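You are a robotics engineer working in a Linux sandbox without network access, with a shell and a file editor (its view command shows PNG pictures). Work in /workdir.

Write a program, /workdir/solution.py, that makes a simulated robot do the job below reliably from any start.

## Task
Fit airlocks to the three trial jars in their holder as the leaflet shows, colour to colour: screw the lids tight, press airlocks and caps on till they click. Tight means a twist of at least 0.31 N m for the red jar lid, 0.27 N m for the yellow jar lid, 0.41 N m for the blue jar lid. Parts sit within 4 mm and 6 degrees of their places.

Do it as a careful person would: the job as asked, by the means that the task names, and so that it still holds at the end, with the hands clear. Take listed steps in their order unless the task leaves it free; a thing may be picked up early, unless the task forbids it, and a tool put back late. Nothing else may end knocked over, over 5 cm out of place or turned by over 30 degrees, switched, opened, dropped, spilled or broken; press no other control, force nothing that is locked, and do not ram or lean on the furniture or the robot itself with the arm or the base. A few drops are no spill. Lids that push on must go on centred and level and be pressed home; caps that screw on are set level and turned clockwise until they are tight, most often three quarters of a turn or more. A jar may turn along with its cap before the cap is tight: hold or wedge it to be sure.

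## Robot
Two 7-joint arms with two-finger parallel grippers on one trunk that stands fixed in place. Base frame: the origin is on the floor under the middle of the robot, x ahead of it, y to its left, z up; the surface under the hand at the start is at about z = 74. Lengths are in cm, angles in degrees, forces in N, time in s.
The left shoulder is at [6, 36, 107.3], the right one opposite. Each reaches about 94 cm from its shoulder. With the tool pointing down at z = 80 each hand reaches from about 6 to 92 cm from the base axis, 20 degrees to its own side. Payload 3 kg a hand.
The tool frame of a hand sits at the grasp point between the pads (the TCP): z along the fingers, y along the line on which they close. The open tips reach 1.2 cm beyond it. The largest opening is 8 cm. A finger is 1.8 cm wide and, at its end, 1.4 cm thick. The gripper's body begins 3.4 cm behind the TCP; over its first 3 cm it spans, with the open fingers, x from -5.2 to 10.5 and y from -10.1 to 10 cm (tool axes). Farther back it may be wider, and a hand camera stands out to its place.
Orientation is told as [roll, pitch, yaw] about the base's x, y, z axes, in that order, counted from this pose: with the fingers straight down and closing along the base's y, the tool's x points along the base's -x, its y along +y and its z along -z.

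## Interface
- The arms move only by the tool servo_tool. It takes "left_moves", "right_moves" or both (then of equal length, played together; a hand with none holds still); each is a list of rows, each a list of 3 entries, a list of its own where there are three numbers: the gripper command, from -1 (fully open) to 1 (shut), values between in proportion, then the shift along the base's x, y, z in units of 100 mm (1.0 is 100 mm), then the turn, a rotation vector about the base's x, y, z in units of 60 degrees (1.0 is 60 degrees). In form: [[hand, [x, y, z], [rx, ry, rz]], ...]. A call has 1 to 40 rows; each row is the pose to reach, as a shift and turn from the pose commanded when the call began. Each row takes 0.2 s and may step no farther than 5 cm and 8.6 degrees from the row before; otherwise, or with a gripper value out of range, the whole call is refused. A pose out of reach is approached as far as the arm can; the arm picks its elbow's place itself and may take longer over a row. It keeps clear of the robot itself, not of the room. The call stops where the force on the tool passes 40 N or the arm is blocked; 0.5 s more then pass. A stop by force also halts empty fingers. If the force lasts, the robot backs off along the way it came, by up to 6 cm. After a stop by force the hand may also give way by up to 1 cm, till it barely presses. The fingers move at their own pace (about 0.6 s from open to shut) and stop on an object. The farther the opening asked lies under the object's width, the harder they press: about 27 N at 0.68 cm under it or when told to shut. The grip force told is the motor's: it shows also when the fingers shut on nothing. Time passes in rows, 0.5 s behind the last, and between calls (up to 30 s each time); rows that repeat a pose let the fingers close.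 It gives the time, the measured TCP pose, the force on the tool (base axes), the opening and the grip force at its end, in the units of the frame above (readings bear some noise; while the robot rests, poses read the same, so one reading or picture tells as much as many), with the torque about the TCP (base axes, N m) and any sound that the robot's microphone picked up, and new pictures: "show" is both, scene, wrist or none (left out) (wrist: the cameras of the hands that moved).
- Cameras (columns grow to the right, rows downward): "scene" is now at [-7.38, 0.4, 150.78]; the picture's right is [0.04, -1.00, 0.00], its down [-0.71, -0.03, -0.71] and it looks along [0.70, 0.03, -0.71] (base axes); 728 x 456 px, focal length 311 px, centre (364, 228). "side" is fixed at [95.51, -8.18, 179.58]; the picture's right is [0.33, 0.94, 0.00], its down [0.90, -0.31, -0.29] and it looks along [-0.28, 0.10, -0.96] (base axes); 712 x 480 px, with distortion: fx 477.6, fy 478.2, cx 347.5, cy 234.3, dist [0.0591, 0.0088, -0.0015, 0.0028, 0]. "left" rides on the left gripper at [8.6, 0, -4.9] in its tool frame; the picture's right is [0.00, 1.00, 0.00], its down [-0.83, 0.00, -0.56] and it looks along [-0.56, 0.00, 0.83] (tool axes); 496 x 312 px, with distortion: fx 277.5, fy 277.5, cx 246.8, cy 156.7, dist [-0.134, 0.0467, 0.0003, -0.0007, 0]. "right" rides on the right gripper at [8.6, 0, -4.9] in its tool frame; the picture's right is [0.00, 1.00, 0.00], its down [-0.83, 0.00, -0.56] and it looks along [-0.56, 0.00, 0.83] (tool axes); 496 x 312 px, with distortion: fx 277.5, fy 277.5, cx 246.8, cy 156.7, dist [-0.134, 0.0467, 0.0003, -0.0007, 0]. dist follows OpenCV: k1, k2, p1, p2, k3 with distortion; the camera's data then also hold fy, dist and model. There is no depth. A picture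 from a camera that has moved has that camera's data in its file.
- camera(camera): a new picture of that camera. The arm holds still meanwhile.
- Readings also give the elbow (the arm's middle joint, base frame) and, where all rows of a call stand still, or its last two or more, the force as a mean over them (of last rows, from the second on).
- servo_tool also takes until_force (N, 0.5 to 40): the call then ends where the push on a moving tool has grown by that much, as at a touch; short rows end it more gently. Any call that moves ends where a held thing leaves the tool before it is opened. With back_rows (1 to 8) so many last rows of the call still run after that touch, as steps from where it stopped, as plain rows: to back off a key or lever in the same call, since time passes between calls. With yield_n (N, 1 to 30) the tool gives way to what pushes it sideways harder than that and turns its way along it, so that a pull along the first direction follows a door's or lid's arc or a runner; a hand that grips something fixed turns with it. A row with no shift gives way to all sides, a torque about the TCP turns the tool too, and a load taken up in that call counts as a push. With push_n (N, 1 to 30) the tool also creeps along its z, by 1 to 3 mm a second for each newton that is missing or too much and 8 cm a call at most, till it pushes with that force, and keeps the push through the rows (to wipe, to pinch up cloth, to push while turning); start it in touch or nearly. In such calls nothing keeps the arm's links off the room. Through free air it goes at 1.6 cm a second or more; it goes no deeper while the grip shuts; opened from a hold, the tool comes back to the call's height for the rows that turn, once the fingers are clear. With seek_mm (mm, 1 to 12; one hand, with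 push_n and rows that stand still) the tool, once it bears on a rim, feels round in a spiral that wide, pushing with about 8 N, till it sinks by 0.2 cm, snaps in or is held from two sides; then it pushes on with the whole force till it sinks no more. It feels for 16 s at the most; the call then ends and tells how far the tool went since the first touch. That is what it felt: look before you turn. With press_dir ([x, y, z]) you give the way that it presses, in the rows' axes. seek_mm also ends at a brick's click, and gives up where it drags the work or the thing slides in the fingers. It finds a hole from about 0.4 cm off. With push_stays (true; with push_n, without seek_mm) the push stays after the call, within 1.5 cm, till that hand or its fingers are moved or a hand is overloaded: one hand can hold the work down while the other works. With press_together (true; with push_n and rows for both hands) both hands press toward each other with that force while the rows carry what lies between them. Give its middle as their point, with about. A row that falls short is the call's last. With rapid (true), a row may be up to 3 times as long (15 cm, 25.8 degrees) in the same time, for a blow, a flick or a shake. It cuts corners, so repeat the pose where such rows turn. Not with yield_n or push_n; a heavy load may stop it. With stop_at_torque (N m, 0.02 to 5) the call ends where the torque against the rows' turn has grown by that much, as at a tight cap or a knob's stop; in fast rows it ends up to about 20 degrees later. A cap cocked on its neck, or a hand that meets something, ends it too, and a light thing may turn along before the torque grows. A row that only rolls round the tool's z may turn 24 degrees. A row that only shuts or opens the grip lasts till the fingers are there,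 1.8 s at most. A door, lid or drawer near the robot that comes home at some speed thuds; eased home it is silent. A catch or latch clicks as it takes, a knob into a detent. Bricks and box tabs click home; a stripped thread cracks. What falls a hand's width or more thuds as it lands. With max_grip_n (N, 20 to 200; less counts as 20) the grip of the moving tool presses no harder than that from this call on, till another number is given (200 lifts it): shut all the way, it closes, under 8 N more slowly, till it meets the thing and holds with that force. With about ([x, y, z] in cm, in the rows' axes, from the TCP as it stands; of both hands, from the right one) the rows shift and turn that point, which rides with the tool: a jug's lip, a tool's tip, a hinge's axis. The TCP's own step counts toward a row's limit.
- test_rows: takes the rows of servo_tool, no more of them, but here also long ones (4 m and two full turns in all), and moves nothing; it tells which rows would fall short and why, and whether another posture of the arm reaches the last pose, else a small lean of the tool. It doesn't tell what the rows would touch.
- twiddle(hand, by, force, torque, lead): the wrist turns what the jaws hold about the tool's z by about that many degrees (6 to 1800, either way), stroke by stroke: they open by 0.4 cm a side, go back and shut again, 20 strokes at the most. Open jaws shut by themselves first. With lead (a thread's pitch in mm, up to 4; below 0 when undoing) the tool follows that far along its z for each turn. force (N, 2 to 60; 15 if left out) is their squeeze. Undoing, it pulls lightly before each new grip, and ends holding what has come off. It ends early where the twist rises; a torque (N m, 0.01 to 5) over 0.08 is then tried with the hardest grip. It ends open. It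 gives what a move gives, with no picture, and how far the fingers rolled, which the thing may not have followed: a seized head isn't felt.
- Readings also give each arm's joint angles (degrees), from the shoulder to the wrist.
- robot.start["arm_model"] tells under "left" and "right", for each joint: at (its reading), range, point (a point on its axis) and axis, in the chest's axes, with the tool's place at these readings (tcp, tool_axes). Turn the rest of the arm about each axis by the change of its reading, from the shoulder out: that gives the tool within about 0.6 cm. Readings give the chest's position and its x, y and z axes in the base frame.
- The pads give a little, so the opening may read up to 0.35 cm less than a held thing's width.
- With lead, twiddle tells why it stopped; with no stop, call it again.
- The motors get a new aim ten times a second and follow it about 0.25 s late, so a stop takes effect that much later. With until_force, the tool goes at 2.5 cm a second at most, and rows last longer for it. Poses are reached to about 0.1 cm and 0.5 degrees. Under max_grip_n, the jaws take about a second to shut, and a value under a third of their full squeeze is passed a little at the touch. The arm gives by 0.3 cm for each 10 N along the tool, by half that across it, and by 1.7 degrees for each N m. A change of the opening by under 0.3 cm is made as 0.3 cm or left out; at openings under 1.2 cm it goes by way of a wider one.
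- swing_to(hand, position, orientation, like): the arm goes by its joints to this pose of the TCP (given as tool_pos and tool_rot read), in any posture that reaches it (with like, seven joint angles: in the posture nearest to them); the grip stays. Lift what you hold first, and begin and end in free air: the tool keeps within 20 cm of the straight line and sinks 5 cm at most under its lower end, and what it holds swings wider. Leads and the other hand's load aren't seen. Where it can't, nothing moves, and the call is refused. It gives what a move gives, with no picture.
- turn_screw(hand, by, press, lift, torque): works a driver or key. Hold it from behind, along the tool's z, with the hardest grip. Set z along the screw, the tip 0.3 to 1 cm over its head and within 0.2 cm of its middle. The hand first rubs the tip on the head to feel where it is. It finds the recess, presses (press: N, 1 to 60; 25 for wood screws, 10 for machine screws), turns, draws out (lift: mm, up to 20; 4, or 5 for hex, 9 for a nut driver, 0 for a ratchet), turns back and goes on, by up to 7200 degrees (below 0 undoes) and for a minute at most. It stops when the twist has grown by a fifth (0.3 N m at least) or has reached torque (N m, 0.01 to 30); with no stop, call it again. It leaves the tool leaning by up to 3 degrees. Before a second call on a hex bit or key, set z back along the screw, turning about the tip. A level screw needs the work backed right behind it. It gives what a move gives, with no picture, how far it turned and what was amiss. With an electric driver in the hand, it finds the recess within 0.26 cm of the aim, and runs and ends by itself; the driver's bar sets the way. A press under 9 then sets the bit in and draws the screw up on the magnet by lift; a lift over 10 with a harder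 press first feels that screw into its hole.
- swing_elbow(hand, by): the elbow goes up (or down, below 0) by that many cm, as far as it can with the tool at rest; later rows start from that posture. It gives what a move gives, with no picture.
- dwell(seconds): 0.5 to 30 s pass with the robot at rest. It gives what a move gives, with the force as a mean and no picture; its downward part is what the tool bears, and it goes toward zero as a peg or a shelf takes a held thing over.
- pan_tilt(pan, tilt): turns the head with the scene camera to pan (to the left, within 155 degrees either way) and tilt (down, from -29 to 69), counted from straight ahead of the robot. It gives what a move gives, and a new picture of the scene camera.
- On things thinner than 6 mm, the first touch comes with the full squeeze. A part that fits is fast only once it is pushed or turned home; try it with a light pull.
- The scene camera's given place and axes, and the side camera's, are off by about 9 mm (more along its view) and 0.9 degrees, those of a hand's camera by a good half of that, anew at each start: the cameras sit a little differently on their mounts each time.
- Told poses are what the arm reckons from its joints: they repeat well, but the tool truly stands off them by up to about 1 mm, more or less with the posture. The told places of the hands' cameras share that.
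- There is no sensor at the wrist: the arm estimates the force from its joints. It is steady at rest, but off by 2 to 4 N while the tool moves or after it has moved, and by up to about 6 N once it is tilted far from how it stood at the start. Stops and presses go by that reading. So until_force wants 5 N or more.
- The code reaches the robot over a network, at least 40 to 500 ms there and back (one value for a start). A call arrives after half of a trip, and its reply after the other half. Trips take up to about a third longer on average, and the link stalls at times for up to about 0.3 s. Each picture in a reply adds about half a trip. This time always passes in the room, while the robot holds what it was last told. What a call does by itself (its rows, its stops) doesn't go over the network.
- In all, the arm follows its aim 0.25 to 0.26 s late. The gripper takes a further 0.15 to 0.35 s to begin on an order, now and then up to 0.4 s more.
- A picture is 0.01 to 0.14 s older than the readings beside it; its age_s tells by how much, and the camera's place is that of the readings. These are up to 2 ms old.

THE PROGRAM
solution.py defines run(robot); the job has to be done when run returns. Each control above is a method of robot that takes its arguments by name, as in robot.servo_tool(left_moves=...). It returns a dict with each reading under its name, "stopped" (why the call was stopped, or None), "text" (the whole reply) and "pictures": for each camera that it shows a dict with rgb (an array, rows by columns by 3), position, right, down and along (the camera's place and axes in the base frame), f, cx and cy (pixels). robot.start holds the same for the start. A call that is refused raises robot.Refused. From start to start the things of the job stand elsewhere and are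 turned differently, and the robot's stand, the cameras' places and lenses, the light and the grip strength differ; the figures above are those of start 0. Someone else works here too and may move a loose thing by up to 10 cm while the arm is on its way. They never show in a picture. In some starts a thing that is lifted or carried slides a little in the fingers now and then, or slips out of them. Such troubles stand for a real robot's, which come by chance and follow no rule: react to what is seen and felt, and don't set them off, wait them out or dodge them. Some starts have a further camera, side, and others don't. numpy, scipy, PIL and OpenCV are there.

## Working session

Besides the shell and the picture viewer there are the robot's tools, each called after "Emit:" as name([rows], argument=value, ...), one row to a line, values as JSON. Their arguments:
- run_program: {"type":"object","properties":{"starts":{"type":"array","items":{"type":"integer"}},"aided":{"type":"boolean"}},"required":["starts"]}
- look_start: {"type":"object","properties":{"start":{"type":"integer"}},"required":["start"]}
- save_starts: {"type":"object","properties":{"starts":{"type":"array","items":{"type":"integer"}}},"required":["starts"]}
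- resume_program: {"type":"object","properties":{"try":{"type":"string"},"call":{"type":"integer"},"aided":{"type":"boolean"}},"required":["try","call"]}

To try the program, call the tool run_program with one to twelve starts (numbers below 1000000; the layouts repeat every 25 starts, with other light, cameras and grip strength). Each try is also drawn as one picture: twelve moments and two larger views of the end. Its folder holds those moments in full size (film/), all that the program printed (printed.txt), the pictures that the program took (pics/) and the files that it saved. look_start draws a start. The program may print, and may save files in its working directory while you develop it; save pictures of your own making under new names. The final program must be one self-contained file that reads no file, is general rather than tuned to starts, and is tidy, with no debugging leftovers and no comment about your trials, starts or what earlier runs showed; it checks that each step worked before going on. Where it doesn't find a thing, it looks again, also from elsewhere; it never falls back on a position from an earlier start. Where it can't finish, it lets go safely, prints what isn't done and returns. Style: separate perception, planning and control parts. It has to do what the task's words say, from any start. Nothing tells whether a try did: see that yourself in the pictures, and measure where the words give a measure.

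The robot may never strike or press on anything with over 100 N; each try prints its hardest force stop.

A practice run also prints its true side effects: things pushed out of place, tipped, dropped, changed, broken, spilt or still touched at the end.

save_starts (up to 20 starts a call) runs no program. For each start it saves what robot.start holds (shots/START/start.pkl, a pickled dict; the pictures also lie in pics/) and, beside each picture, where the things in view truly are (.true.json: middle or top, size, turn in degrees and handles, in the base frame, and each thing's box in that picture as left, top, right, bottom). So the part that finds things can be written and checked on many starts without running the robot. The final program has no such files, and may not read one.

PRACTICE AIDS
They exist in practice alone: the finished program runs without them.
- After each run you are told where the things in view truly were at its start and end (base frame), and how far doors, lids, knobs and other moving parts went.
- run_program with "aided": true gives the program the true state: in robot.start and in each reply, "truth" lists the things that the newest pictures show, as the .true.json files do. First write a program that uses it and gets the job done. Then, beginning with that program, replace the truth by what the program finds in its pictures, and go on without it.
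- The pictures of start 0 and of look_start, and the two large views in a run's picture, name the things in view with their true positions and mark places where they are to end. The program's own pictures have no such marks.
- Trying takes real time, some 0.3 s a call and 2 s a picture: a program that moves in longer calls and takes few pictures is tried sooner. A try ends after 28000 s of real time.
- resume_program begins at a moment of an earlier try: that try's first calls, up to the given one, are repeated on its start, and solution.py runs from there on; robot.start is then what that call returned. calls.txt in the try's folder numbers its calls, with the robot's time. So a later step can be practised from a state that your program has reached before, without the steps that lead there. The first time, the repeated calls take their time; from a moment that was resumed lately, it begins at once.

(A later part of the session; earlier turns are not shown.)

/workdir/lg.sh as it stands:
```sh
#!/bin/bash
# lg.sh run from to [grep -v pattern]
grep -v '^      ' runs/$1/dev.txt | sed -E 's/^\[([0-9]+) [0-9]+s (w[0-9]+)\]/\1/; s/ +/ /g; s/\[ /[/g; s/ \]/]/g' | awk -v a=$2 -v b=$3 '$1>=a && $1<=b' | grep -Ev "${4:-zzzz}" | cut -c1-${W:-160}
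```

```bash
cd /workdir; W=200 ./lg.sh 021_start125 290 440 "way|  tw|roll" | head -64
```

```text
293 base v49 blue/2 r0.90 [64.7 -3.48] moved [-0.09 0.15] ERR[-0. 0.02]
297 feel 10 short 0.08 [64.03 -3.53 84.05] F [0.5 3. 2.] None
298 shut 5.52/5.60 F31.9
299 tw -0.13 0.01 [0.0, 2.9, 3.2] 109.0 -160.0
300 feel 10 short 0.06 [64.74 -3.45 87.07] F [0.8 0.4 2.5] None
301 shut 5.40/5.50 F31.6
302 tw -0.19 0.43 [-1.9, 2.9, 2.5] 105.0 -160.0
303 tw -0.3 0.43 [-1.8, 3.4, 2.3] 99.0 -160.0
304 tw -0.58 0.64 [-2.1, 4.7, 2.3] 94.0 -161.0
305 tw -0.84 0.96 [-1.7, 5.7, 2.9] 89.0 -161.0
310 base v50 blue/2 r0.89 [64.66 -3.54] moved [-0.03 -0.06] ERR[-0.04 0.06]
310 PLAN 0.5s blue airlock -> blue left cost 0.41 open 4.9 w3.3 off [0. 0. 2.4] slant 40 lean 22
316 rest v51 blue airlock r0.23 at [83.88 3.78 76.35] t60.9 ERR[-0.42 0.78 0.45] t79 moved [0.98 -1.3 0.] 18
316 PRINT the blue airlock isn't where it was
327 find_parts 1s v52..55 1/1 
327 PLAN 0.9s red airlock -> red right cost 0.00 open 4.9 w3.3 off [0. 0. 2.4] slant 30 lean 30
333 rest v56 red airlock r0.58 at [77.92 -18.79 79.3] t0.0 ERR[-0.08 0.21 -0.] t0 moved [-0.04 0.15 -0.] 0
335 feel 10 short 0.06 [77.86 -18.8 81.7] F [0.8 0.5 2.] None
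336 shut 3.16/3.30 F31.6
341 held v57 red airlock r0.59 at [65.13 15.59 94.02] t0.6 ERR[-0.07 0.09 -0.08] t1 moved [0.01 -0.01 0.] 0.5 w3.16
341 base v57 red/2 r0.92 [64.89 15.56] moved [-0.25 -0.04] ERR[-0.11 -0.04]
343 feel 7 short 0.43 [64.87 15.62 92.15] F [2.7 1.1 6.5] red airlock r0.59 at [64.87 15.62 89.72] t0.2 ERR[-0.03 0.12 -0.08] t1
344 heard snap
344 feel 22 short 1.44 [64.97 15.7 91.98] F [0.9 1. 26.7] red airlock r0.59 at [64.98 15.71 89.55] t0.5 ERR[-0.02 0.11 -0.05] t0
346 PRINT the right hand fell short: None
388 fitted v58+17 red lid r0.67 at [64.94 15.58 86.57] t0.2 ERR[-0.06 -0.02 -0.03] t0 moved [0.02 0.07 -0.03]
388 review red airlock r0.44 at [65. 15.6 89.6] t0.1 ERR[-0. -0. -0.] t0
388 fitted v58+17 yellow lid r0.89 at [64.85 5.99 86.58] t0.0 ERR[-0.05 -0.01 -0.02] t0 moved [-0.25 0.08 -0.02]
388 review yellow airlock r0.19 at [65.42 5.77 89.6] t0.0 ERR[-28.78 32.17 13.9] t90
388 fitted v58+17 blue lid r0.90 at [64.66 -3.55 86.56] t0.1 ERR[-0.04 0.05 -0.04] t0 moved [0.02 0.04 -0.04]
388 review blue airlock r0.17 at [65.08 -3.5 89.6] t0.1 ERR[-19.22 -6.5 13.7] t79
388 find_parts 14s v58..75 8/8 
390 rest v76 white float r0.69 at [62.94 -21.69 76.05] t90.0 ERR[-0.06 0.01 0.05] t90 moved [0.06 0.02 -0.] 0
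390 hollow v76 end-1 0.75 std 0.29 d14
394 rest v77 white float r0.51 at [76.57 -30.47 75.05] t90.0 ERR[-0.13 0.13 -0.05] t90 moved [0.03 0.04 0.] 0
394 hollow v77 end-1 0.51 std 0.22 d14
398 rest v78 white float r0.41 at [60.65 -38.32 75.05] t90.0 ERR[-2.35 -16.62 -0.95] t90 moved [0.01 -0.32 0.] 5
```

```bash
cd /workdir; grep -h "  roll" runs/02[1]*/dev.txt runs/019*/dev.txt | grep -o "^\[[0-9]*\|lid', [0-9.]*" | tr -d "[" | sed "s/lid', //" | awk 'NR%2==1{n=$1} NR%2==0{ if(n-p>8||n<p) printf "| "; printf "%s ",$1; p=n}' | cut -c1-900
```

```text
| 86.9 86.6 86.6 | 86.9 86.6 86.6 | 86.9 86.6 86.7 | 86.9 86.6 | 86.8 86.6 | 86.9 86.6 | 86.8 86.6 | 86.9 86.6 | 86.9 86.6 | 86.9 86.6 86.6 86.6 | 86.6 86.7 86.6 86.7 | 86.6 86.6 86.6 86.6 | 86.9 86.6 86.6 86.6 | 86.6 86.6 86.6 86.6 | 86.9 86.6 86.7 86.6 | 86.6 86.6 86.6 86.6 | 86.6 86.6 86.6 86.6 | 86.6 86.6 86.6 86.6 | 86.9 86.6 | 87.0 | 86.6 86.6 | 86.9 86.7 | 86.9 86.6 | 86.9 86.6 | 86.9 86.6 86.7 | 86.9 86.6 | 86.9 86.6 | 86.9 86.6 | 87.0 86.7 86.6 | 87.0 86.7 86.6 | 87.0 86.7 86.6 | 86.9 86.6 | 86.9 86.6 | 86.9 86.6 | 86.9 86.6 | 86.9 86.6 | 86.9 86.6 | 86.9 86.6 | 86.9 86.6 | 86.9 86.6 | 86.9 86.6 | 86.9 86.6 | 86.9 86.6 | 86.9 86.6 | 86.9 86.6 | 86.9 86.6 | 86.9 86.6 | 86.9 86.6 | 86.9 86.6 | 86.9 86.6 | 86.9 86.6 | 86.9 86.6 | 86.9 86.6 | 86.9 86.6 | 86.9 86.6 | 86.9 86.7 
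```

```bash
cd /workdir && wc -l src/*.py && ls
```

```text
   88 src/0_base.py
  230 src/1_kit.py
  112 src/2_view.py
  150 src/3_fit.py
  354 src/4_see.py
  178 src/5_room.py
  279 src/6_plan.py
  151 src/7_control.py
  115 src/8_cell.py
  422 src/9_job.py
 2079 total
run017: seek_mm did NOT find grommet from 0.36/0.5/0.75 offset (16 s each) -> use vision + own tapping. Disturbance: yellow cap was moved 7.5cm while hand approached it.
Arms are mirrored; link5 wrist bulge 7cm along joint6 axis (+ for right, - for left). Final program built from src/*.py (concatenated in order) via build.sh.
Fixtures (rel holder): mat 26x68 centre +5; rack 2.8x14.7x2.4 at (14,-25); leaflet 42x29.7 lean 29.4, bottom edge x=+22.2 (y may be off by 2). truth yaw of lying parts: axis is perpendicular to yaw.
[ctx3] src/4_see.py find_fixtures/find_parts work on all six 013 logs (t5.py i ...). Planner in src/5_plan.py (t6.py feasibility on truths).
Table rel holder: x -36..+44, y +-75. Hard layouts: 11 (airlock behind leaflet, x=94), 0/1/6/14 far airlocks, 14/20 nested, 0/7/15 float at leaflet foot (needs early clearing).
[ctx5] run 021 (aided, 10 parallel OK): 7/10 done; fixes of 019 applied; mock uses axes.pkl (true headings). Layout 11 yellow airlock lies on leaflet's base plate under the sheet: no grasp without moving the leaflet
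__pycache__
axes.pkl
build.sh
cal0.py
cal_s0.pkl
cam0.py
dev.py
devlib.py
dl.py
ex1.py
kin.py
kt.py
lg.sh
lib0.py
mock.py
mont.py
pics
prof.py
runs
shots
solution.py
src
src_018
src_019
start0
sub.py
t1.py
t10.py
t11.py
t12.py
t13.py
t14.py
t15.py
t16.py
t17.py
t18.py
t19.py
t2.py
t20.py
t21.py
t22.py
t23.py
t24.py
t3.py
t4.py
t5.py
t6.py
t7.py
t8.py
t9.py
taps.py
tr.py
v
```

```bash
cd /workdir && cat src/9_job.py
```

```text
# ======================================================================== control: handling the parts

ENTERED = {JAR: 0.7, LID: 0.85, AIRLOCK: 0.8, FLOAT: 0.5, CAP: 0.6}  # a part this near its seat has passed the rim
TAPS = np.vstack([np.zeros(3), circles([(0, 0.24)], 6)[[0, 3, 1, 4, 2, 5]]])
PITCH, STROKE = 0.4, 290  # of the lids' thread; of the wrist


def look_at_loose(bench, part, view):
    """Updates a loose part from a close view; tells whether it lies about as it was thought to."""
    view = unconfused(bench, part, view)
    if view.shows(part.hull()).mean() < 0.35:
        return True
    seen = see_resting(part, view)
    shift = np.linalg.norm(seen.centre - part.centre)
    if not seen.seen or (shift > 1.5 and seen.rating < SURE + 0.1):
        bench.loose.remove(part)
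        bench.ghosts.append(part)
        raise Lost(f"the {part} isn't where it was", part.centre)
    seen = closed_end_up(seen, view)
    same = shift < 0.7 and angle_between(seen.axis, part.axis) < 12
    part.centre, part.rot, part.upright = seen.centre, shortest_turn(part.axis, seen.axis) @ part.rot, seen.upright
    return same


def look_closer(cell, part):
    """Makes sure of a float, and looks along it till it is clear which end is which."""
    for view in cell.look_round(part.centre, bearing(part.axis) + np.array([0, 180]), 15, 14):
        look_at_loose(cell.bench, part, view)
        if part.upright > 0.4:
            return


def squared(held):
    """A part as the jaws leave it: if they close on its sides, it lies midway and flat between them."""
    if abs(held.axis[1]) > 0.6:
        return held
    spin = shortest_turn(held.axis, unit(held.axis * [1, 0, 1]))
    return replace(held, centre=spin @ held.centre * [1, 0, 1], rot=spin @ held.rot)


def take(cell, part, stance):
    """Grips a part and gives the arm; None where a closer look calls for another plan."""
    cell.arms[stance.side].open(stance.opening)
    arm = cell.stand_by(stance)
    position, rot = part.local(stance.position), part.rot.T @ stance.rot
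    if not look_at_loose(cell.bench, part, arm.look()):
        return None
    stance = replace(stance, position=part.world(position), rot=part.rot @ rot)
    arm.move(stance.position + 0.6 * stance.back, stance.rot)
    cell.bench.loose.remove(part)
    try:
        if arm.feel(stance.position, 10) > 0.45:
            raise Mishap(f"the hand met something on its way to the {part}")
        arm.shut(stance.grasp.width)
    except Mishap as mishap:
        let_go(arm, stance)
        raise Lost(str(mishap), part.centre) from None
    arm.held, arm.source = squared(part.in_tool(arm.position, arm.rot)), stance
    return arm


def look_at_held(arm):
    view = arm.look()
    arm.held = closed_end_up(see_held(arm.held, view), view.from_tool())
    return view


def let_go(arm, stance):
    arm.open(stance.opening)
    arm.move(arm.position + stance.back)


def put_aside(cell, arm):
    """Sets the held part down on a free spot, else where it came from."""
    arm.move(arm.position + 3 * UP)
    look_at_held(arm)
    places = set_down(cell.bench, arm.held, arm.grasp)
    stance = best_stance({arm.side: arm.kinematics}, cell.room(), places) or arm.source
    cell.travel(arm, stance.position + 2.5 * UP, stance.rot, stance.joints)
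    arm.feel(stance.position - 0.9 * UP, 6, 0.4)
    part = arm.load
    let_go(arm, stance)
    cell.bench.loose.append(cell.bench.settled(part))


def look_at_stack(cell, colour, view):
    if not follow_base(cell.bench, colour, view):
        raise Mishap(f"the {colour} stack isn't as it was left")


def wound_back(arm, stance):
    """The same stance with the wrist turned back as far as it goes, ready to screw a lid on."""
    joints = np.r_[stance.joints[:6], arm.kinematics.wound]
    spin = arm.kinematics.forward(joints)[1][0] @ stance.rot.T
    spin = shortest_turn(spin @ UP, UP) @ spin
    middle = stance.position + stance.rot @ arm.held.centre
    return replace(stance, position=middle + spin @ (stance.position - middle), rot=spin @ stance.rot, joints=joints)


def line_up(cell, arm, colour):
    """Brings the held part over its seat, by pictures that show both.

    Gives the stance that seats it, and how far over that stance it would meet a rim.
    """
    kind, stance = arm.held.kind, None
    for _ in range(5):
        if not stance:
            places = at_seat(cell.bench.seat(kind, colour), arm.grasp)
            stance = best_stance({arm.side: arm.kinematics}, cell.room(), places)
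            if not stance:
                raise Mishap(f"the {arm.held} can't be fitted as it is held")
            stance = wound_back(arm, stance) if kind is LID else stance
            cell.stand_by(stance)
            rise = (stance.position + stance.rot @ arm.held.centre - cell.bench.seat(kind, colour).centre)[2]
        look_at_stack(cell, colour, look_at_held(arm).without([arm.load.hull(0.1)]))
        tilt = angle_between(arm.load.axis, UP)
        rot = shortest_turn(arm.load.axis, UP) @ arm.rot
        position = cell.bench.seat(kind, colour).centre + rise * UP - rot @ arm.held.centre
        if tilt > 7 or np.linalg.norm(position - stance.position) > 1.0:
            stance = None
            continue
        settled = tilt < 2.5 and np.linalg.norm((position - arm.position)[:2]) < 0.3
        stance = replace(stance, position=position, rot=rot)
        if settled:
            return stance, TOUCH[kind] - rise
        arm.move(position + stance.back - UP, rot)
    raise Mishap(f"the {arm.held} can't be lined up with its seat")


def lower_in(cell, arm, colour):
    """Lowers the held part into its seat, tapping round about where it meets a rim. Gives the stance."""
    kind = arm.held.kind
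    if np.linalg.norm(arm.load.centre - cell.bench.seat(kind, colour).centre) < ENTERED[kind]:
        return arm.source
    arm.move(arm.position + 3 * UP)
    for spread in (1, 1.9):
        stance, touch = line_up(cell, arm, colour)
        for tap in TAPS[int(spread > 1):] * spread:
            arm.move(stance.position + tap + (touch + 0.45) * UP, stance.rot)
            arm.feel(stance.position + tap - (kind is not FLOAT) * 0.3 * UP, 7, 0.3)
            if arm.position[2] - stance.position[2] < ENTERED[kind]:
                return stance
            arm.move(np.r_[arm.position[:2], stance.position[2] + touch + 0.45])
        arm.move(stance.position + stance.back)
    raise Mishap(f"the {arm.held} doesn't go into its seat")


def screw_down(arm, seat):
    """Turns the held lid, stroke by stroke, till it sinks no more and the jar turns along."""
    lid, sunk = arm.held, 0.0
    for _ in range(4):
        position, back = arm.position, np.degrees(abs(arm.joints[6] - arm.kinematics.wound))
        if back > 18:
            arm.open(7.4)
            arm.roll(-back)
            arm.move(position)
            arm.shut(2 * LID.widest)
            arm.held = lid
        height = arm.position[2]
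        arm.roll(STROKE, push_n=9)
        step = height - arm.position[2]
        sunk += step
        if sunk > 0.5 or (sunk > 0.3 and step < 0.5 * PITCH * STROKE / 360):
            return
    if arm.load.centre[2] > seat.centre[2] + 0.35:
        raise Mishap(f"the {lid} doesn't take its thread")


def press_home(cell, arm, part):
    """Presses on a part's top with the fingertips till it clicks."""
    tips = replace(across(part.kind, part.kind.half + 1.2, 0), width=2.0)
    stance = best_stance({arm.side: arm.kinematics}, cell.room(), at_seat(part, tips))
    if stance:
        arm.open(tips.width)
        cell.travel(arm, stance.position + 2.5 * UP, stance.rot, stance.joints)
        for force in (8, 22, 30):
            if not cell.link.clicked:
                arm.feel(stance.position - 1.5 * UP, force, 0.3 if force < 10 else 0.08)
        arm.move(stance.position + 3 * UP)
    if not cell.link.clicked:
        raise Mishap(f"the {part} doesn't click")


def check_fitted(cell, arm, colour):
    """Looks whether a stack's top part sits as it should; from above, where a first picture leaves a doubt."""
    part = cell.bench.stacks[colour][-1]
    for view in chain([arm.look()], cell.look_round(part.centre, (0, 120, 240), -10, 17)):
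        if see_fitted(part, [view]).seen:
            return look_at_stack(cell, colour, view)
    raise Lost(f"the {part} isn't seen in its place", part.centre)


def fit_held(cell, arm, colour):
    """Fits the held part to a stack."""
    kind, cell.link.clicked = arm.held.kind, False
    stance = lower_in(cell, arm, colour)
    seat = cell.bench.seat(kind, colour)
    try:
        if kind is LID:
            screw_down(arm, seat)
        elif kind in (AIRLOCK, CAP) and not cell.link.clicked:
            arm.feel(arm.position - 1.6 * UP, 22, 0.08)
    finally:
        let_go(arm, stance)
    if kind in (AIRLOCK, CAP) and not cell.link.clicked:
        press_home(cell, arm, seat)
    cell.bench.stacks[colour].append(seat)
    check_fitted(cell, arm, colour)


def twist_tight(upper, lower, lid, ahead):
    """Turns a lid in small steps against the hand that holds its jar, till both feel enough twist."""
    def turned(degrees):
        return turn(UP, degrees) @ ahead @ tool_axes(180, 18)

    def twist():
        return (upper.read("moment")[2] - lower.read("moment")[2]) / 2

    position, need = lid.centre + 0.5 * UP, TIGHT[lid.colour]
    for _ in range(16):
        upper.move(position + 1.5 * UP, turned(20))
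        if upper.feel(position, 10) > 0.4:
            raise Mishap(f"the hand met something on its way to the {lid}")
        upper.shut(2 * LID.widest)
        idle, felt = twist(), [0.0] * 6
        for degrees in range(15, -26, -5):
            upper.move(position, turned(degrees))
            felt.append(twist() - idle)
            if np.mean(felt[-2:]) > need + 0.15 or np.mean(felt[-6:]) > need + 0.05:
                return
        upper.open(7.4)
    raise Mishap(f"the {lid} doesn't get tight")


def tighten(cell, colour):
    """Tightens a lid with the hand on its side of the robot while the other one holds the jar."""
    lid, ahead = cell.bench.stacks[colour][-1], cell.bench.holder.rot
    upper, lower = sorted(cell.arms.values(), key=lambda arm: -SIDES[arm.side] * lid.centre[1])
    if lower.position[2] > lid.centre[2] + 3:
        cell.park(lower)
    for arm in (upper, lower):
        arm.open(7.4)
    cell.travel(upper, lid.centre + 6.5 * UP, turn(UP, 20) @ ahead @ tool_axes(180, 18))
    look_at_stack(cell, colour, upper.look())
    before, grip = (lid.centre + ahead @ offset for offset in ([-10, 0, 0.5], [-0.7, 0, -2.5]))
    cell.travel(lower, before, ahead @ tool_axes(0, 90) @ HALF_ROLL)
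    lower.move(grip - 4.5 * ahead[:, 0])
    try:
        if lower.feel(grip, 10) > 0.4:
            raise Mishap(f"the hand met something on its way to the {colour} jar")
        lower.shut(2 * JAR.widest)
        twist_tight(upper, lower, lid, ahead)
    finally:
        for arm in (upper, lower):
            arm.open(7.4)
        upper.move(upper.position + 6 * UP)
        lower.move(before)
    look_at_stack(cell, colour, upper.look())


# ======================================================================== the job

STEPS = (JAR, LID, "tighten", AIRLOCK, FLOAT, CAP)
PATIENCE = 5  # mishaps that one step of one stack may have


class Job:
    """Takes the three stacks through the leaflet's steps, all of them through one step before the next."""

    def __init__(self, robot):
        self.cell = Cell(robot)
        self.tight = set()  # lids
        self.mishaps = Counter()
        self.surveys = 0
        self.in_reach = set()  # parts that the stacks won't wall in

    @property
    def bench(self):
        return self.cell.bench

    def step_of(self, colour):
        stack = self.bench.stacks[colour] if self.bench else []
        return len(stack) + any(part in self.tight for part in stack)

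    def open_steps(self):
        """The next step of each stack that is neither finished nor given up."""
        steps = {colour: self.step_of(colour) for colour in COLOURS}
        return {colour: step for colour, step in steps.items()
                if step < len(STEPS) and self.mishaps[colour, step] < PATIENCE}

    def missing(self):
        """The (kind, colour)s that are neither fitted nor known to lie somewhere."""
        kit = Counter((kind, "white" if kind is FLOAT else colour) for kind in SEATS for colour in COLOURS)
        return list((kit - Counter((part.kind, part.colour) for part in self.bench.parts)).elements())

    def find(self, views, area):
        """Looks for the missing parts in some pictures; tells whether none is missing any more."""
        for part in find_parts(self.bench, views, self.missing(), area):
            if part.kind is FLOAT and (abs(part.axis[2]) < 0.8 or part.rating < 0.7):
                with suppress(Lost):
                    look_closer(self.cell, part)
        return not self.missing()

    def survey(self):
        """Looks at the whole bench, each time from somewhat other places, and farther afield for what is missing."""
        self.surveys += 1
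        views = self.cell.survey(aside=(0, 14, -14)[(self.surveys - 1) % 3])
        area = self.bench.holder.world(grid(np.arange(-34, 38, 0.6), np.arange(-66, 66, 0.6), [0]))[:, :2]
        if not self.find(views, area):
            for spot in self.bench.holder.world(grid((-18, 16), (40, 12, -12, -40), [-2])):
                views += self.cell.look_round(spot, (0, 120, 240))
            self.find(views, area)

    def search_near(self, point):
        """Looks for the missing parts round a point, and then everywhere."""
        views, steps = list(self.cell.look_round(np.r_[point[:2], TABLE + 4], distance=30)), np.arange(-16, 16, 0.6)
        for colour in COLOURS:
            if np.linalg.norm((self.bench.seat(JAR, colour).centre - point)[:2]) < 6:
                review_stack(self.bench, colour, views)
        if len(views) < 2 or not self.find(views, point[:2] + grid(steps, steps)):
            self.survey()

    def plan_move(self, parts):
        """The first of the parts that can be taken and put aside, and the stance for it."""
        for part in parts:
            stance = plan_taking(self.cell.models, self.cell.room(part), part, moving_grasps(part.kind),
                                 partial(set_down, self.bench, part))
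            if stance:
                return part, stance, None
        return None

    def plan(self, kind, colours):
        """What to take next, the stance for it, and the stack that it goes to (None: it is put aside)."""
        cell, bench = self.cell, self.bench
        later = [part for part in bench.loose if STEPS.index(part.kind) > STEPS.index(kind) and part not in self.in_reach]
        self.in_reach.update(part for part in later if not walled_in(cell.models, bench, part))
        early = self.plan_move(part for part in later if part not in self.in_reach)
        if early:
            return early
        parts = [part for part in bench.loose if part.kind is kind and part.colour in (*colours, "white")]
        parts.sort(key=lambda part: (part.centre[2] < TABLE + 8, abs(part.axis[2]) > 0.95, -round(part.centre[2])))
        for part in parts:
            colour = part.colour if kind is not FLOAT else min(
                colours, key=lambda colour: np.linalg.norm(bench.seat(kind, colour).centre - part.centre))
            stance = plan_taking(cell.models, cell.room(part), part, fitting_grasps(kind),
                                 partial(at_seat, bench.seat(kind, colour)))
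            if stance:
                return part, stance, colour
        neighbours = [other for other in bench.loose if other not in parts
                      and any(np.linalg.norm(other.centre - part.centre) < 11 for part in parts)]
        return self.plan_move(parts + neighbours)

    def carry(self, kind, colours):
        """Moves one part, to its stack or aside."""
        plan = self.plan(kind, colours)
        if not plan:
            raise Mishap(f"no {kind.name} for the {' or '.join(colours)} stack is found and in reach")
        part, stance, colour = plan
        self.working_on = [colour] if colour else colours
        arm = take(self.cell, part, stance)
        if arm and colour:
            fit_held(self.cell, arm, colour)
        elif arm:
            put_aside(self.cell, arm)
        if not (arm and colour):
            self.count_mishap(0.2)

    def count_mishap(self, weight=1.0):
        for colour in self.working_on:
            self.mishaps[colour, self.step_of(colour)] += weight

    def free_hands(self):
        """Puts down what the hands hold, and opens them."""
        for arm in self.cell.arms.values():
            with suppress(Mishap):
                if arm.held:
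                    put_aside(self.cell, arm)
            with suppress(Mishap):
                if arm.held:
                    arm.feel(np.r_[arm.position[:2], TABLE], 6)
                arm.open()

    def work(self):
        search = self.survey
        while steps := self.open_steps():
            first = min(steps.values())
            colours = self.working_on = [colour for colour, step in steps.items() if step == first]
            try:
                if search:
                    search()
                    search = None
                elif STEPS[first] == "tighten":
                    self.working_on = colours[:1]
                    tighten(self.cell, colours[0])
                    self.tight.add(self.bench.stacks[colours[0]][-1])
                else:
                    self.carry(STEPS[first], colours)
            except Mishap as mishap:
                print(mishap)
                lost = isinstance(mishap, Lost)
                self.count_mishap(0.5 if lost else 1.0)
                self.free_hands()
                search = partial(self.search_near, mishap.place) if lost else self.survey

    def finish(self):
        self.free_hands()
        for arm in self.cell.arms.values():
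            with suppress(Mishap):
                self.cell.park(arm)
        for colour in COLOURS:
            left = [getattr(step, "name", "lid's tightening") for step in STEPS[self.step_of(colour):]]
            print(f"{colour} stack:", f"not done: {', '.join(left)}" if left else "done")


def run(robot):
    job = Job(robot)
    try:
        job.work()
    finally:
        job.finish()
```

```bash
cd /workdir && cat src/0_base.py src/1_kit.py src/2_view.py
```

```text
"""Fits lids, airlocks, floats and caps to three trial jars in their holder.

Lengths are in cm, angles in degrees unless said otherwise, all in the robot's base frame.
The file runs from geometry and the kit's shapes over perception, planning and control to the job.
"""
import warnings
from collections import Counter
from contextlib import suppress
from copy import copy
from dataclasses import dataclass, field, replace
from functools import cache, cached_property, partial
from itertools import chain, pairwise, product

import cv2
import numpy as np
from scipy.spatial.transform import Rotation as Rot

# ======================================================================== geometry

X, Y, UP = np.eye(3)
TOOL_DOWN = np.diag([-1.0, 1.0, -1.0])
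HALF_ROLL = np.diag([-1.0, -1.0, 1.0])


def unit(v):
    v = np.asarray(v, float)
    return v / np.linalg.norm(v, axis=-1, keepdims=True)


def orthonormal(m):
    u, _, vt = np.linalg.svd(m)
    return u @ vt


def turn(axis, degrees):
    """Rotation matrices about an axis."""
    return Rot.from_rotvec(np.multiply.outer(np.radians(degrees), axis)).as_matrix()


def angle_between(a, b):
    return np.degrees(np.arccos(np.clip(np.sum(a * b, -1), -1, 1)))


def bearing(v):
    return np.degrees(np.arctan2(v[1], v[0]))


def shortest_turn(a, b):
    """The rotation that takes one direction to another."""
    return Rot.align_vectors([b], [a])[0].as_matrix()


def frame_along(axis):
    """Axes whose z is the given direction."""
    x = unit(np.cross(Y if abs(axis[1]) < 0.9 else X, axis))
    return np.column_stack([x, np.cross(axis, x), axis])


def tool_axes(heading, lean=0.0):
    """A tool that points down, its fingers leaning toward the heading, its camera behind them."""
    return turn(UP, heading) @ turn(Y, -lean) @ TOOL_DOWN


def directions(count, lowest=-1.0):
    """Evenly spread unit vectors, from straight up down to the given z."""
    k = np.arange(count)
    z = np.linspace(1, lowest, count)
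    return np.column_stack([np.sqrt(1 - z * z) * np.cos(2.4 * k), np.sqrt(1 - z * z) * np.sin(2.4 * k), z])


def grid(*ranges):
    return np.stack(np.meshgrid(*ranges, indexing="ij"), -1).reshape(-1, len(ranges))


def corners(low, high):
    return grid(*zip(low, high)).astype(float)


def circles(profile, count=48):
    """Points on the circles (height, radius) round the z axis."""
    a = np.arange(count) * 2 * np.pi / count
    return np.concatenate([np.column_stack([r * np.cos(a), r * np.sin(a), np.full(count, t)]) for t, r in profile])


def ramp(value, low, high):
    return np.clip((value - low) / (high - low), 0, 1)


# ======================================================================== shapes

@dataclass(eq=False)
class Shape:
    """Points on a thing's edges. Each is part of its outline when one of its two faces is seen."""
    point: np.ndarray
    tangent: np.ndarray
    faces: np.ndarray
    outward: np.ndarray
    tone: np.ndarray  # how the thing looks inside that edge; "any" for glass and for creases

    def __add__(self, other):
        return Shape(*(np.concatenate([a, b]) for a, b in zip(vars(self).values(), vars(other).values())))

    def __getitem__(self, index):
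        return Shape(*(values[index] for values in vars(self).values()))

    def moved(self, shift):
        return replace(self, point=self.point + shift)

    def outline(self, centre, rots, eye):
        """For each of the rotations: its index, the outline's points, their normals and tones."""
        rays = ((eye - centre) @ rots)[:, None] - self.point
        seen = np.einsum("mnk,nfk->mnf", rays, self.faces) > 0
        which, k = np.nonzero(seen[..., 0] != seen[..., 1])
        normal = unit(np.cross(self.tangent[k], rays[which, k]))
        normal *= np.where(np.sum(normal * self.outward[k], 1) < 0, -1, 1)[:, None]
        points, normal = np.einsum("nij,snj->sni", rots[which], np.stack([self.point[k], normal]))
        return which, points + centre, normal, self.tone[k]


def lathe(tone, profile, step=0.4, solid=True):
    """A convex round body from its profile of (height, radius); a sleeve where it isn't solid."""
    def spin(pair, a):
        return np.column_stack([pair[1] * np.cos(a), pair[1] * np.sin(a), np.full(len(a), pair[0])])

    profile = np.array(profile, float)
    slopes = np.diff(profile, axis=0)
    normals = np.vstack([[-solid, 0], unit(slopes[:, ::-1] * [-1, 1]), [solid, 0]])
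    pieces = []
    for k, circle in enumerate(profile):
        a = np.linspace(0, 2 * np.pi, max(6, int(2 * np.pi * circle[1] / step)), endpoint=False)
        out = normals[k] + normals[k + 1] if solid else (2 * bool(k) - 1, 0)
        pieces.append((spin(circle, a), spin((0, 1), a + np.pi / 2),
                       np.stack([spin(normals[k], a), spin(normals[k + 1], a)], 1), spin(out, a)))
    a, half = np.arange(32) * np.pi / 16, np.pi / 32
    for start, slope, normal in zip(profile, slopes, normals[1:]):
        count = int(np.hypot(*slope) / step)
        pieces += [(spin(start + slope * (j + 0.5) / count, a), spin(unit(slope), a),
                    np.stack([spin(normal, a - half), spin(normal, a + half)], 1), spin(normal, a))
                   for j in range(count)]
    point, *rest = map(np.concatenate, zip(*pieces))
    return Shape(point, *rest, np.full(len(point), tone, "U6"))


def crease(height, radius, step=0.4):
    """The rim of an end face: it shows all round wherever that face is seen."""
    point = circles([(height, radius)], int(2 * np.pi * radius / step))
    outward = point * [1, 1, 0] / radius
    faces = np.tile([np.sign(height) * UP, 0 * UP], (len(point), 1, 1))
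    return Shape(point, np.cross(UP, outward), faces, outward, np.full(len(point), "any", "U6"))


def block(tone, size, step=1.0):
    """A box about its middle."""
    pieces = []
    for along, first, second in product(range(3), (-1, 1), (-1, 1)):
        tangent, a, b = np.roll(np.eye(3), -along, 0) * [[1], [first], [second]]
        count = max(1, int(size[along] / step))
        pieces += [(((k + 0.5) / count - 0.5) * size * tangent + (a + b) * size / 2, tangent, (a, b), a + b)
                   for k in range(count)]
    return Shape(*map(np.array, zip(*pieces)), np.full(len(pieces), tone, "U6"))


@dataclass(eq=False)
class Thing:
    shape: Shape
    centre: np.ndarray
    rot: np.ndarray
    rating: float = 0.0

    def world(self, points):
        return points @ self.rot.T + self.centre

    def local(self, points):
        return (points - self.centre) @ self.rot


# ======================================================================== the kit

COLOURS = ("red", "yellow", "blue")
TIGHT = {"red": 0.31, "yellow": 0.27, "blue": 0.41}  # N m
TABLE = 74.0
MAT_SIZE = np.array([25.9, 67.9, 1.0])
HOLDER_SIZE = np.array([10.4, 29.0, 3.6])
RACK_SIZE = np.array([2.8, 14.6, 2.4])
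LEAFLET_SIZE = np.array([0.2, 42.0, 29.7])
LEAFLET_LEAN, WALL_BEHIND_LEAFLET = 29.5, 13.5
HOLE_RADIUS, HOLE_DEPTH = 2.94, 2.6
HOLES = {c: np.array([0.7, y, 1.8]) for c, y in zip(COLOURS, (9.5, 0.0, -9.5))}  # in the holder's frame
DOT = -4.4 * X  # from a hole to its colour mark


def holder_shape():
    dots = (lathe(c, ((0, 0.9), (0.01, 0.9))).moved(hole + DOT) for c, hole in HOLES.items())
    return sum(dots, block("wood", HOLDER_SIZE))


@dataclass(frozen=True, eq=False)
class Kind:
    """A round part. Profiles are (height over its middle, radius), as it stands when fitted."""
    name: str
    profile: tuple
    marks: tuple  # what shows of it: (tone, or None for its colour; profile; whether solid)
    rims: tuple
    patch: float  # the size of its coloured patch
    likely: float  # the rating from which it counts as seen
    anchor: float = 0.0  # the height at which that patch is centred

    @cache
    def shape(self, colour, step=0.4):
        first, *rest = (lathe(tone or colour, profile, step, solid) for tone, profile, solid in self.marks)
        return sum(rest + [crease(*rim, step) for rim in self.rims], first)

    @property
    def half(self):
        return self.profile[-1][0]

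    @property
    def widest(self):
        return max(radius for _, radius in self.profile)

    def reach_down(self, axis_z):
        """How far its lowest point lies under its middle, by the z of its axis."""
        height, radius = np.transpose(self.profile)
        axis_z = np.asarray(axis_z)[..., None]
        return np.max(radius * np.sqrt(np.clip(1 - axis_z ** 2, 0, 1)) - height * axis_z, -1)


GLASS = ((-5.4, 2.5), (-5.1, 2.8), (3.0, 2.8), (4.0, 2.3), (5.4, 2.3))
JAR = Kind("jar", GLASS, marks=((None, ((-0.88, 2.84), (1.68, 2.84)), False), ("any", GLASS, True)),
           rims=(), patch=3.5, likely=0.38, anchor=0.4)
LID = Kind("lid", ((-0.95, 2.75), (0.65, 2.75), (0.66, 0.95), (0.95, 0.95)),
           marks=((None, ((-0.85, 2.72), (0.54, 2.72)), True), ("black", ((0.63, 0.945), (0.93, 0.945)), True)),
           rims=((0.56, 2.7),), patch=4.5, likely=0.45)
AIRLOCK = Kind("airlock", ((-3.9, 0.45), (-2.2, 0.45), (-1.7, 1.65), (3.9, 1.65)),
               marks=((None, ((-3.85, 0.43), (-2.2, 0.43)), True),
                      (None, ((-2.2, 0.6), (-1.65, 1.63), (-1.5, 1.63)), True),
                      ("any", ((-2.2, 0.6), (-1.65, 1.63), (3.86, 1.63)), True)),
               rims=(), patch=1.8, likely=0.3, anchor=-1.9)
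FLOAT = Kind("float", ((-1.65, 1.05), (1.65, 1.05)), marks=((None, ((-1.6, 1.06), (1.63, 1.06)), True),),
             rims=((1.63, 1.05), (-1.6, 1.02)), patch=1.8, likely=0.5)
CAP = Kind("cap", ((-0.6, 1.95), (0.6, 1.95)), marks=((None, ((-0.56, 1.93), (0.56, 1.93)), True),),
           rims=((0.57, 1.92),), patch=3.2, likely=0.45)
SEATS = {JAR: 2.8, LID: 8.0, AIRLOCK: 11.0, FLOAT: 12.2, CAP: 14.6}  # fitted middles, over the holder's top
TOUCH = {JAR: 2.6, LID: 1.15, AIRLOCK: 1.85, FLOAT: 4.35, CAP: 0.9}  # how far over its seat a part meets a rim


@dataclass(eq=False)
class Part(Thing):
    kind: Kind = None
    colour: str = None
    upright: float = 0.0  # the evidence that its axis points to its closed end

    @classmethod
    def at(cls, kind, colour, centre, axis):
        return cls(kind.shape(colour), np.array(centre, float), frame_along(unit(axis)), 0.0, kind, colour)

    @property
    def axis(self):
        return self.rot[:, 2]

    @property
    def seen(self):
        return self.rating > self.kind.likely

    def along(self, height):
        return self.centre + height * self.axis

    def distance(self, points):
        """How far the points lie outside of it; below 0 inside."""
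        local = self.local(points)
        radius, height = np.hypot(local[..., 0], local[..., 1]), local[..., 2]
        near = np.inf
        for (low, first), (high, second) in pairwise(self.kind.profile):
            out, over = radius - max(first, second), np.maximum(low - height, height - high)
            near = np.minimum(near, np.where((out > 0) & (over > 0), np.hypot(out, over), np.maximum(out, over)))
        return near

    def hull(self, margin=0.0):
        return self.world(circles([(t + np.sign(t) * margin, r + margin) for t, r in self.kind.profile], 16))

    def flipped(self):
        """End for end, with its colour in the same place."""
        return replace(self, centre=self.along(2 * self.kind.anchor), rot=self.rot * [1, -1, -1], upright=-self.upright)

    def in_tool(self, position, rot):
        return replace(self, centre=(self.centre - position) @ rot, rot=rot.T @ self.rot)

    def in_world(self, position, rot):
        return replace(self, centre=rot @ self.centre + position, rot=rot @ self.rot)

    def __str__(self):
        return f"{self.colour} {self.kind.name}"


# ======================================================================== the hand

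# Boxes (low corner, high corner) in the tool frame; a finger's y counts from its pad.
FINGER = np.array([[[-0.9, 0, 0.3], [0.9, 1.6, 1.2]], [[-0.9, 0, -0.9], [0.9, 2.0, 0.3]],
                   [[-1.1, 0, -3.4], [1.1, 2.6, -0.9]]])
PALM = np.array([[[-2.2, -10.1, -7.0], [2.2, 10.1, -3.4]], [[-3.2, -10.3, -14.5], [3.2, 10.3, -7.0]],
                 [[-5.3, -1.8, -7.6], [-2.2, 1.8, -4.0]], [[7.8, -1.5, -7.8], [11.1, 1.5, -4.2]],
                 [[2.2, -0.8, -8.2], [8.0, 0.8, -6.0]], [[-4.6, -4.6, -20.0], [4.6, 4.6, -10.5]]])
LENS, SIGHT = np.array([8.6, 0, -4.9]), unit([-0.56, 0, 0.83])


def finger_boxes(opening):
    one = FINGER + opening / 2 * Y
    return np.concatenate([one, np.sort(one * [1, -1, 1], axis=1)])


def pad_shape(opening):
    """The tip and the back of each black pad, on the side that faces the camera."""
    tips = [((0.88, side * (opening / 2 + y), 0.93), Y, UP) for side in (-1, 1) for y in np.linspace(0.25, 0.7, 6)]
    backs = [((0.88, side * (opening / 2 + 0.92), z), UP, side * Y) for side in (-1, 1) for z in np.linspace(0, 0.7, 6)]
    point, tangent, outward = map(np.array, zip(*tips, *backs))
    return Shape(point, tangent, np.tile([X, 0 * X], (len(point), 1, 1)), outward, np.full(len(point), "black"))


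# ======================================================================== perception: pictures

@dataclass
class Camera:
    """What a camera is found to differ by from its told data."""
    offset: np.ndarray = field(default_factory=lambda: np.zeros(6))  # shift and turn (radians), own axes
    cast: np.ndarray = field(default_factory=lambda: np.zeros(2))


class View:
    """One picture, with the geometry and the colour tones of its pixels."""

    def __init__(self, picture, camera, tool=None, opening=0.0):
        self.rgb, self.camera, self.tool, self.opening = picture["rgb"], camera, tool, opening
        self.told_position = np.array(picture["position"], float)
        self.told_axes = orthonormal(np.array([picture["right"], picture["down"], picture["along"]]).T)
        self.focal = np.array([picture["f"], picture.get("fy", picture["f"])], float)
        self.middle = np.array([picture["cx"], picture["cy"]]) - 0.5
        self.dist = np.array(picture.get("dist", np.zeros(5)), float)
        self.smooth = cv2.GaussianBlur(self.rgb, (0, 0), 0.7)

    @property
    def position(self):
        return self.told_position + self.told_axes @ self.camera.offset[:3]

    @property
    def axes(self):
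        return self.told_axes @ Rot.from_rotvec(self.camera.offset[3:]).as_matrix()

    def from_tool(self):
        """The same picture in the frame of the tool that carries its camera."""
        view, (position, rot) = copy(self), self.tool
        view.told_position, view.told_axes = (self.told_position - position) @ rot, rot.T @ self.told_axes
        view.tool = np.zeros(3), np.eye(3)
        return view

    def depth(self, points):
        return (points - self.position) @ self.axes[:, 2]

    def project(self, points):
        local = (points - self.position) @ self.axes
        x, y = np.moveaxis(np.clip(local[..., :2] / np.maximum(local[..., 2:], 1e-3), -3, 3), -1, 0)
        k1, k2, p1, p2, k3 = self.dist
        r = x * x + y * y
        bend = 1 + r * (k1 + r * (k2 + r * k3))
        return self.middle + self.focal * np.stack([x * bend + 2 * p1 * x * y + p2 * (r + 2 * x * x),
                                                    y * bend + 2 * p2 * x * y + p1 * (r + 2 * y * y)], -1)

    def on_level(self, pixels, z):
        """Where the rays through the pixels meet a height."""
        flat = ((np.array(pixels, float) - self.middle) / self.focal).reshape(-1, 1, 2)
        flat = cv2.undistortPointsIter(flat, np.eye(3), self.dist, None, None, (3, 20, 1e-8)).reshape(-1, 2)
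        rays = np.column_stack([flat, np.ones(len(flat))]) @ self.axes.T
        return self.position + rays * ((z - self.position[2]) / np.minimum(rays[:, 2], -1e-3))[:, None]

    def shows(self, points):
        return self.sample(self.clear, self.project(points)) > 0.5

    def mask(self, hulls):
        """The pixels that the convex hulls of some point sets cover."""
        image = np.zeros(self.rgb.shape[:2], np.uint8)
        for points in hulls:
            if self.depth(points).min() > 0.5:
                cv2.fillConvexPoly(image, cv2.convexHull(np.int32(self.project(points) + 0.5)), 255)
        return image

    def without(self, hulls):
        """The same picture with the pixels of some things left out."""
        view = copy(self)
        view.tones, view.clear = self.tones, self.clear & ~self.mask(hulls)
        return view

    @cached_property
    def clear(self):
        """The pixels that the hand's own fingers leave free."""
        boxes = finger_boxes(self.opening) if self.tool else ()
        image = 255 - self.mask(corners(*box) @ self.tool[1].T + self.tool[0] for box in boxes)
        image[[0, -1]] = image[:, [0, -1]] = 0
        return cv2.erode(image, np.ones((5, 5), np.uint8))

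    @staticmethod
    def sample(image, pixels):
        """Values of a byte image at any array of pixels, from 0 to 1."""
        flat = np.float32(pixels).reshape(-1, 2)
        rows = np.resize(flat, (len(flat) // 1000 + 1, min(len(flat), 1000), 2)) if len(flat) else np.zeros((1, 1, 2), "f")
        values = cv2.remap(image, rows, None, cv2.INTER_LINEAR).reshape(-1, *image.shape[2:])[:len(flat)]
        return values.reshape(*pixels.shape[:-1], *image.shape[2:]) / np.float32(255)

    def chroma(self):
        """Log red over green, log blue over green, and log brightness."""
        red, green, blue = cv2.split(np.log(cv2.GaussianBlur(np.float32(self.rgb), (0, 0), 1.0) + 4))
        return red - green - self.camera.cast[0], blue - green - self.camera.cast[1], (red + green + blue) / 3

    @cached_property
    def tones(self):
        """How much each pixel looks like each tone."""
        u, v, light = self.chroma()
        grey = ramp(np.hypot(u, v + 0.04), 0.3, 0.14)
        light = light - np.log(np.clip(np.percentile(self.smooth[::4, ::4, 1], 70), 80, 140))
        tones = {
            "red": ramp(u - np.abs(v), 0.1, 0.6),
            "yellow": ramp(-v - 2.2 * np.abs(u), 0.12, 0.55) * ramp(u - 0.15 * v, 0.17, 0.24),
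            "blue": ramp(v - 0.6 * np.abs(u), 0.06, 0.22),
            "wood": ramp(u, 0.1, 0.2) * ramp(-v - u, -0.05, 0.1) * ramp(-v - 2.2 * u, 0.45, 0.2),
            "warm": ramp(u - v, 0.2, 0.32),
            "white": grey * ramp(light, -0.7, 0.4),
            "mat": grey * ramp(light, 0.0, -0.3),
            "black": ramp(light, -0.4, -1.3) * ramp(np.hypot(u, v), 0.9, 0.5),
        }
        return {name: np.uint8(255 * value) for name, value in tones.items()}
```

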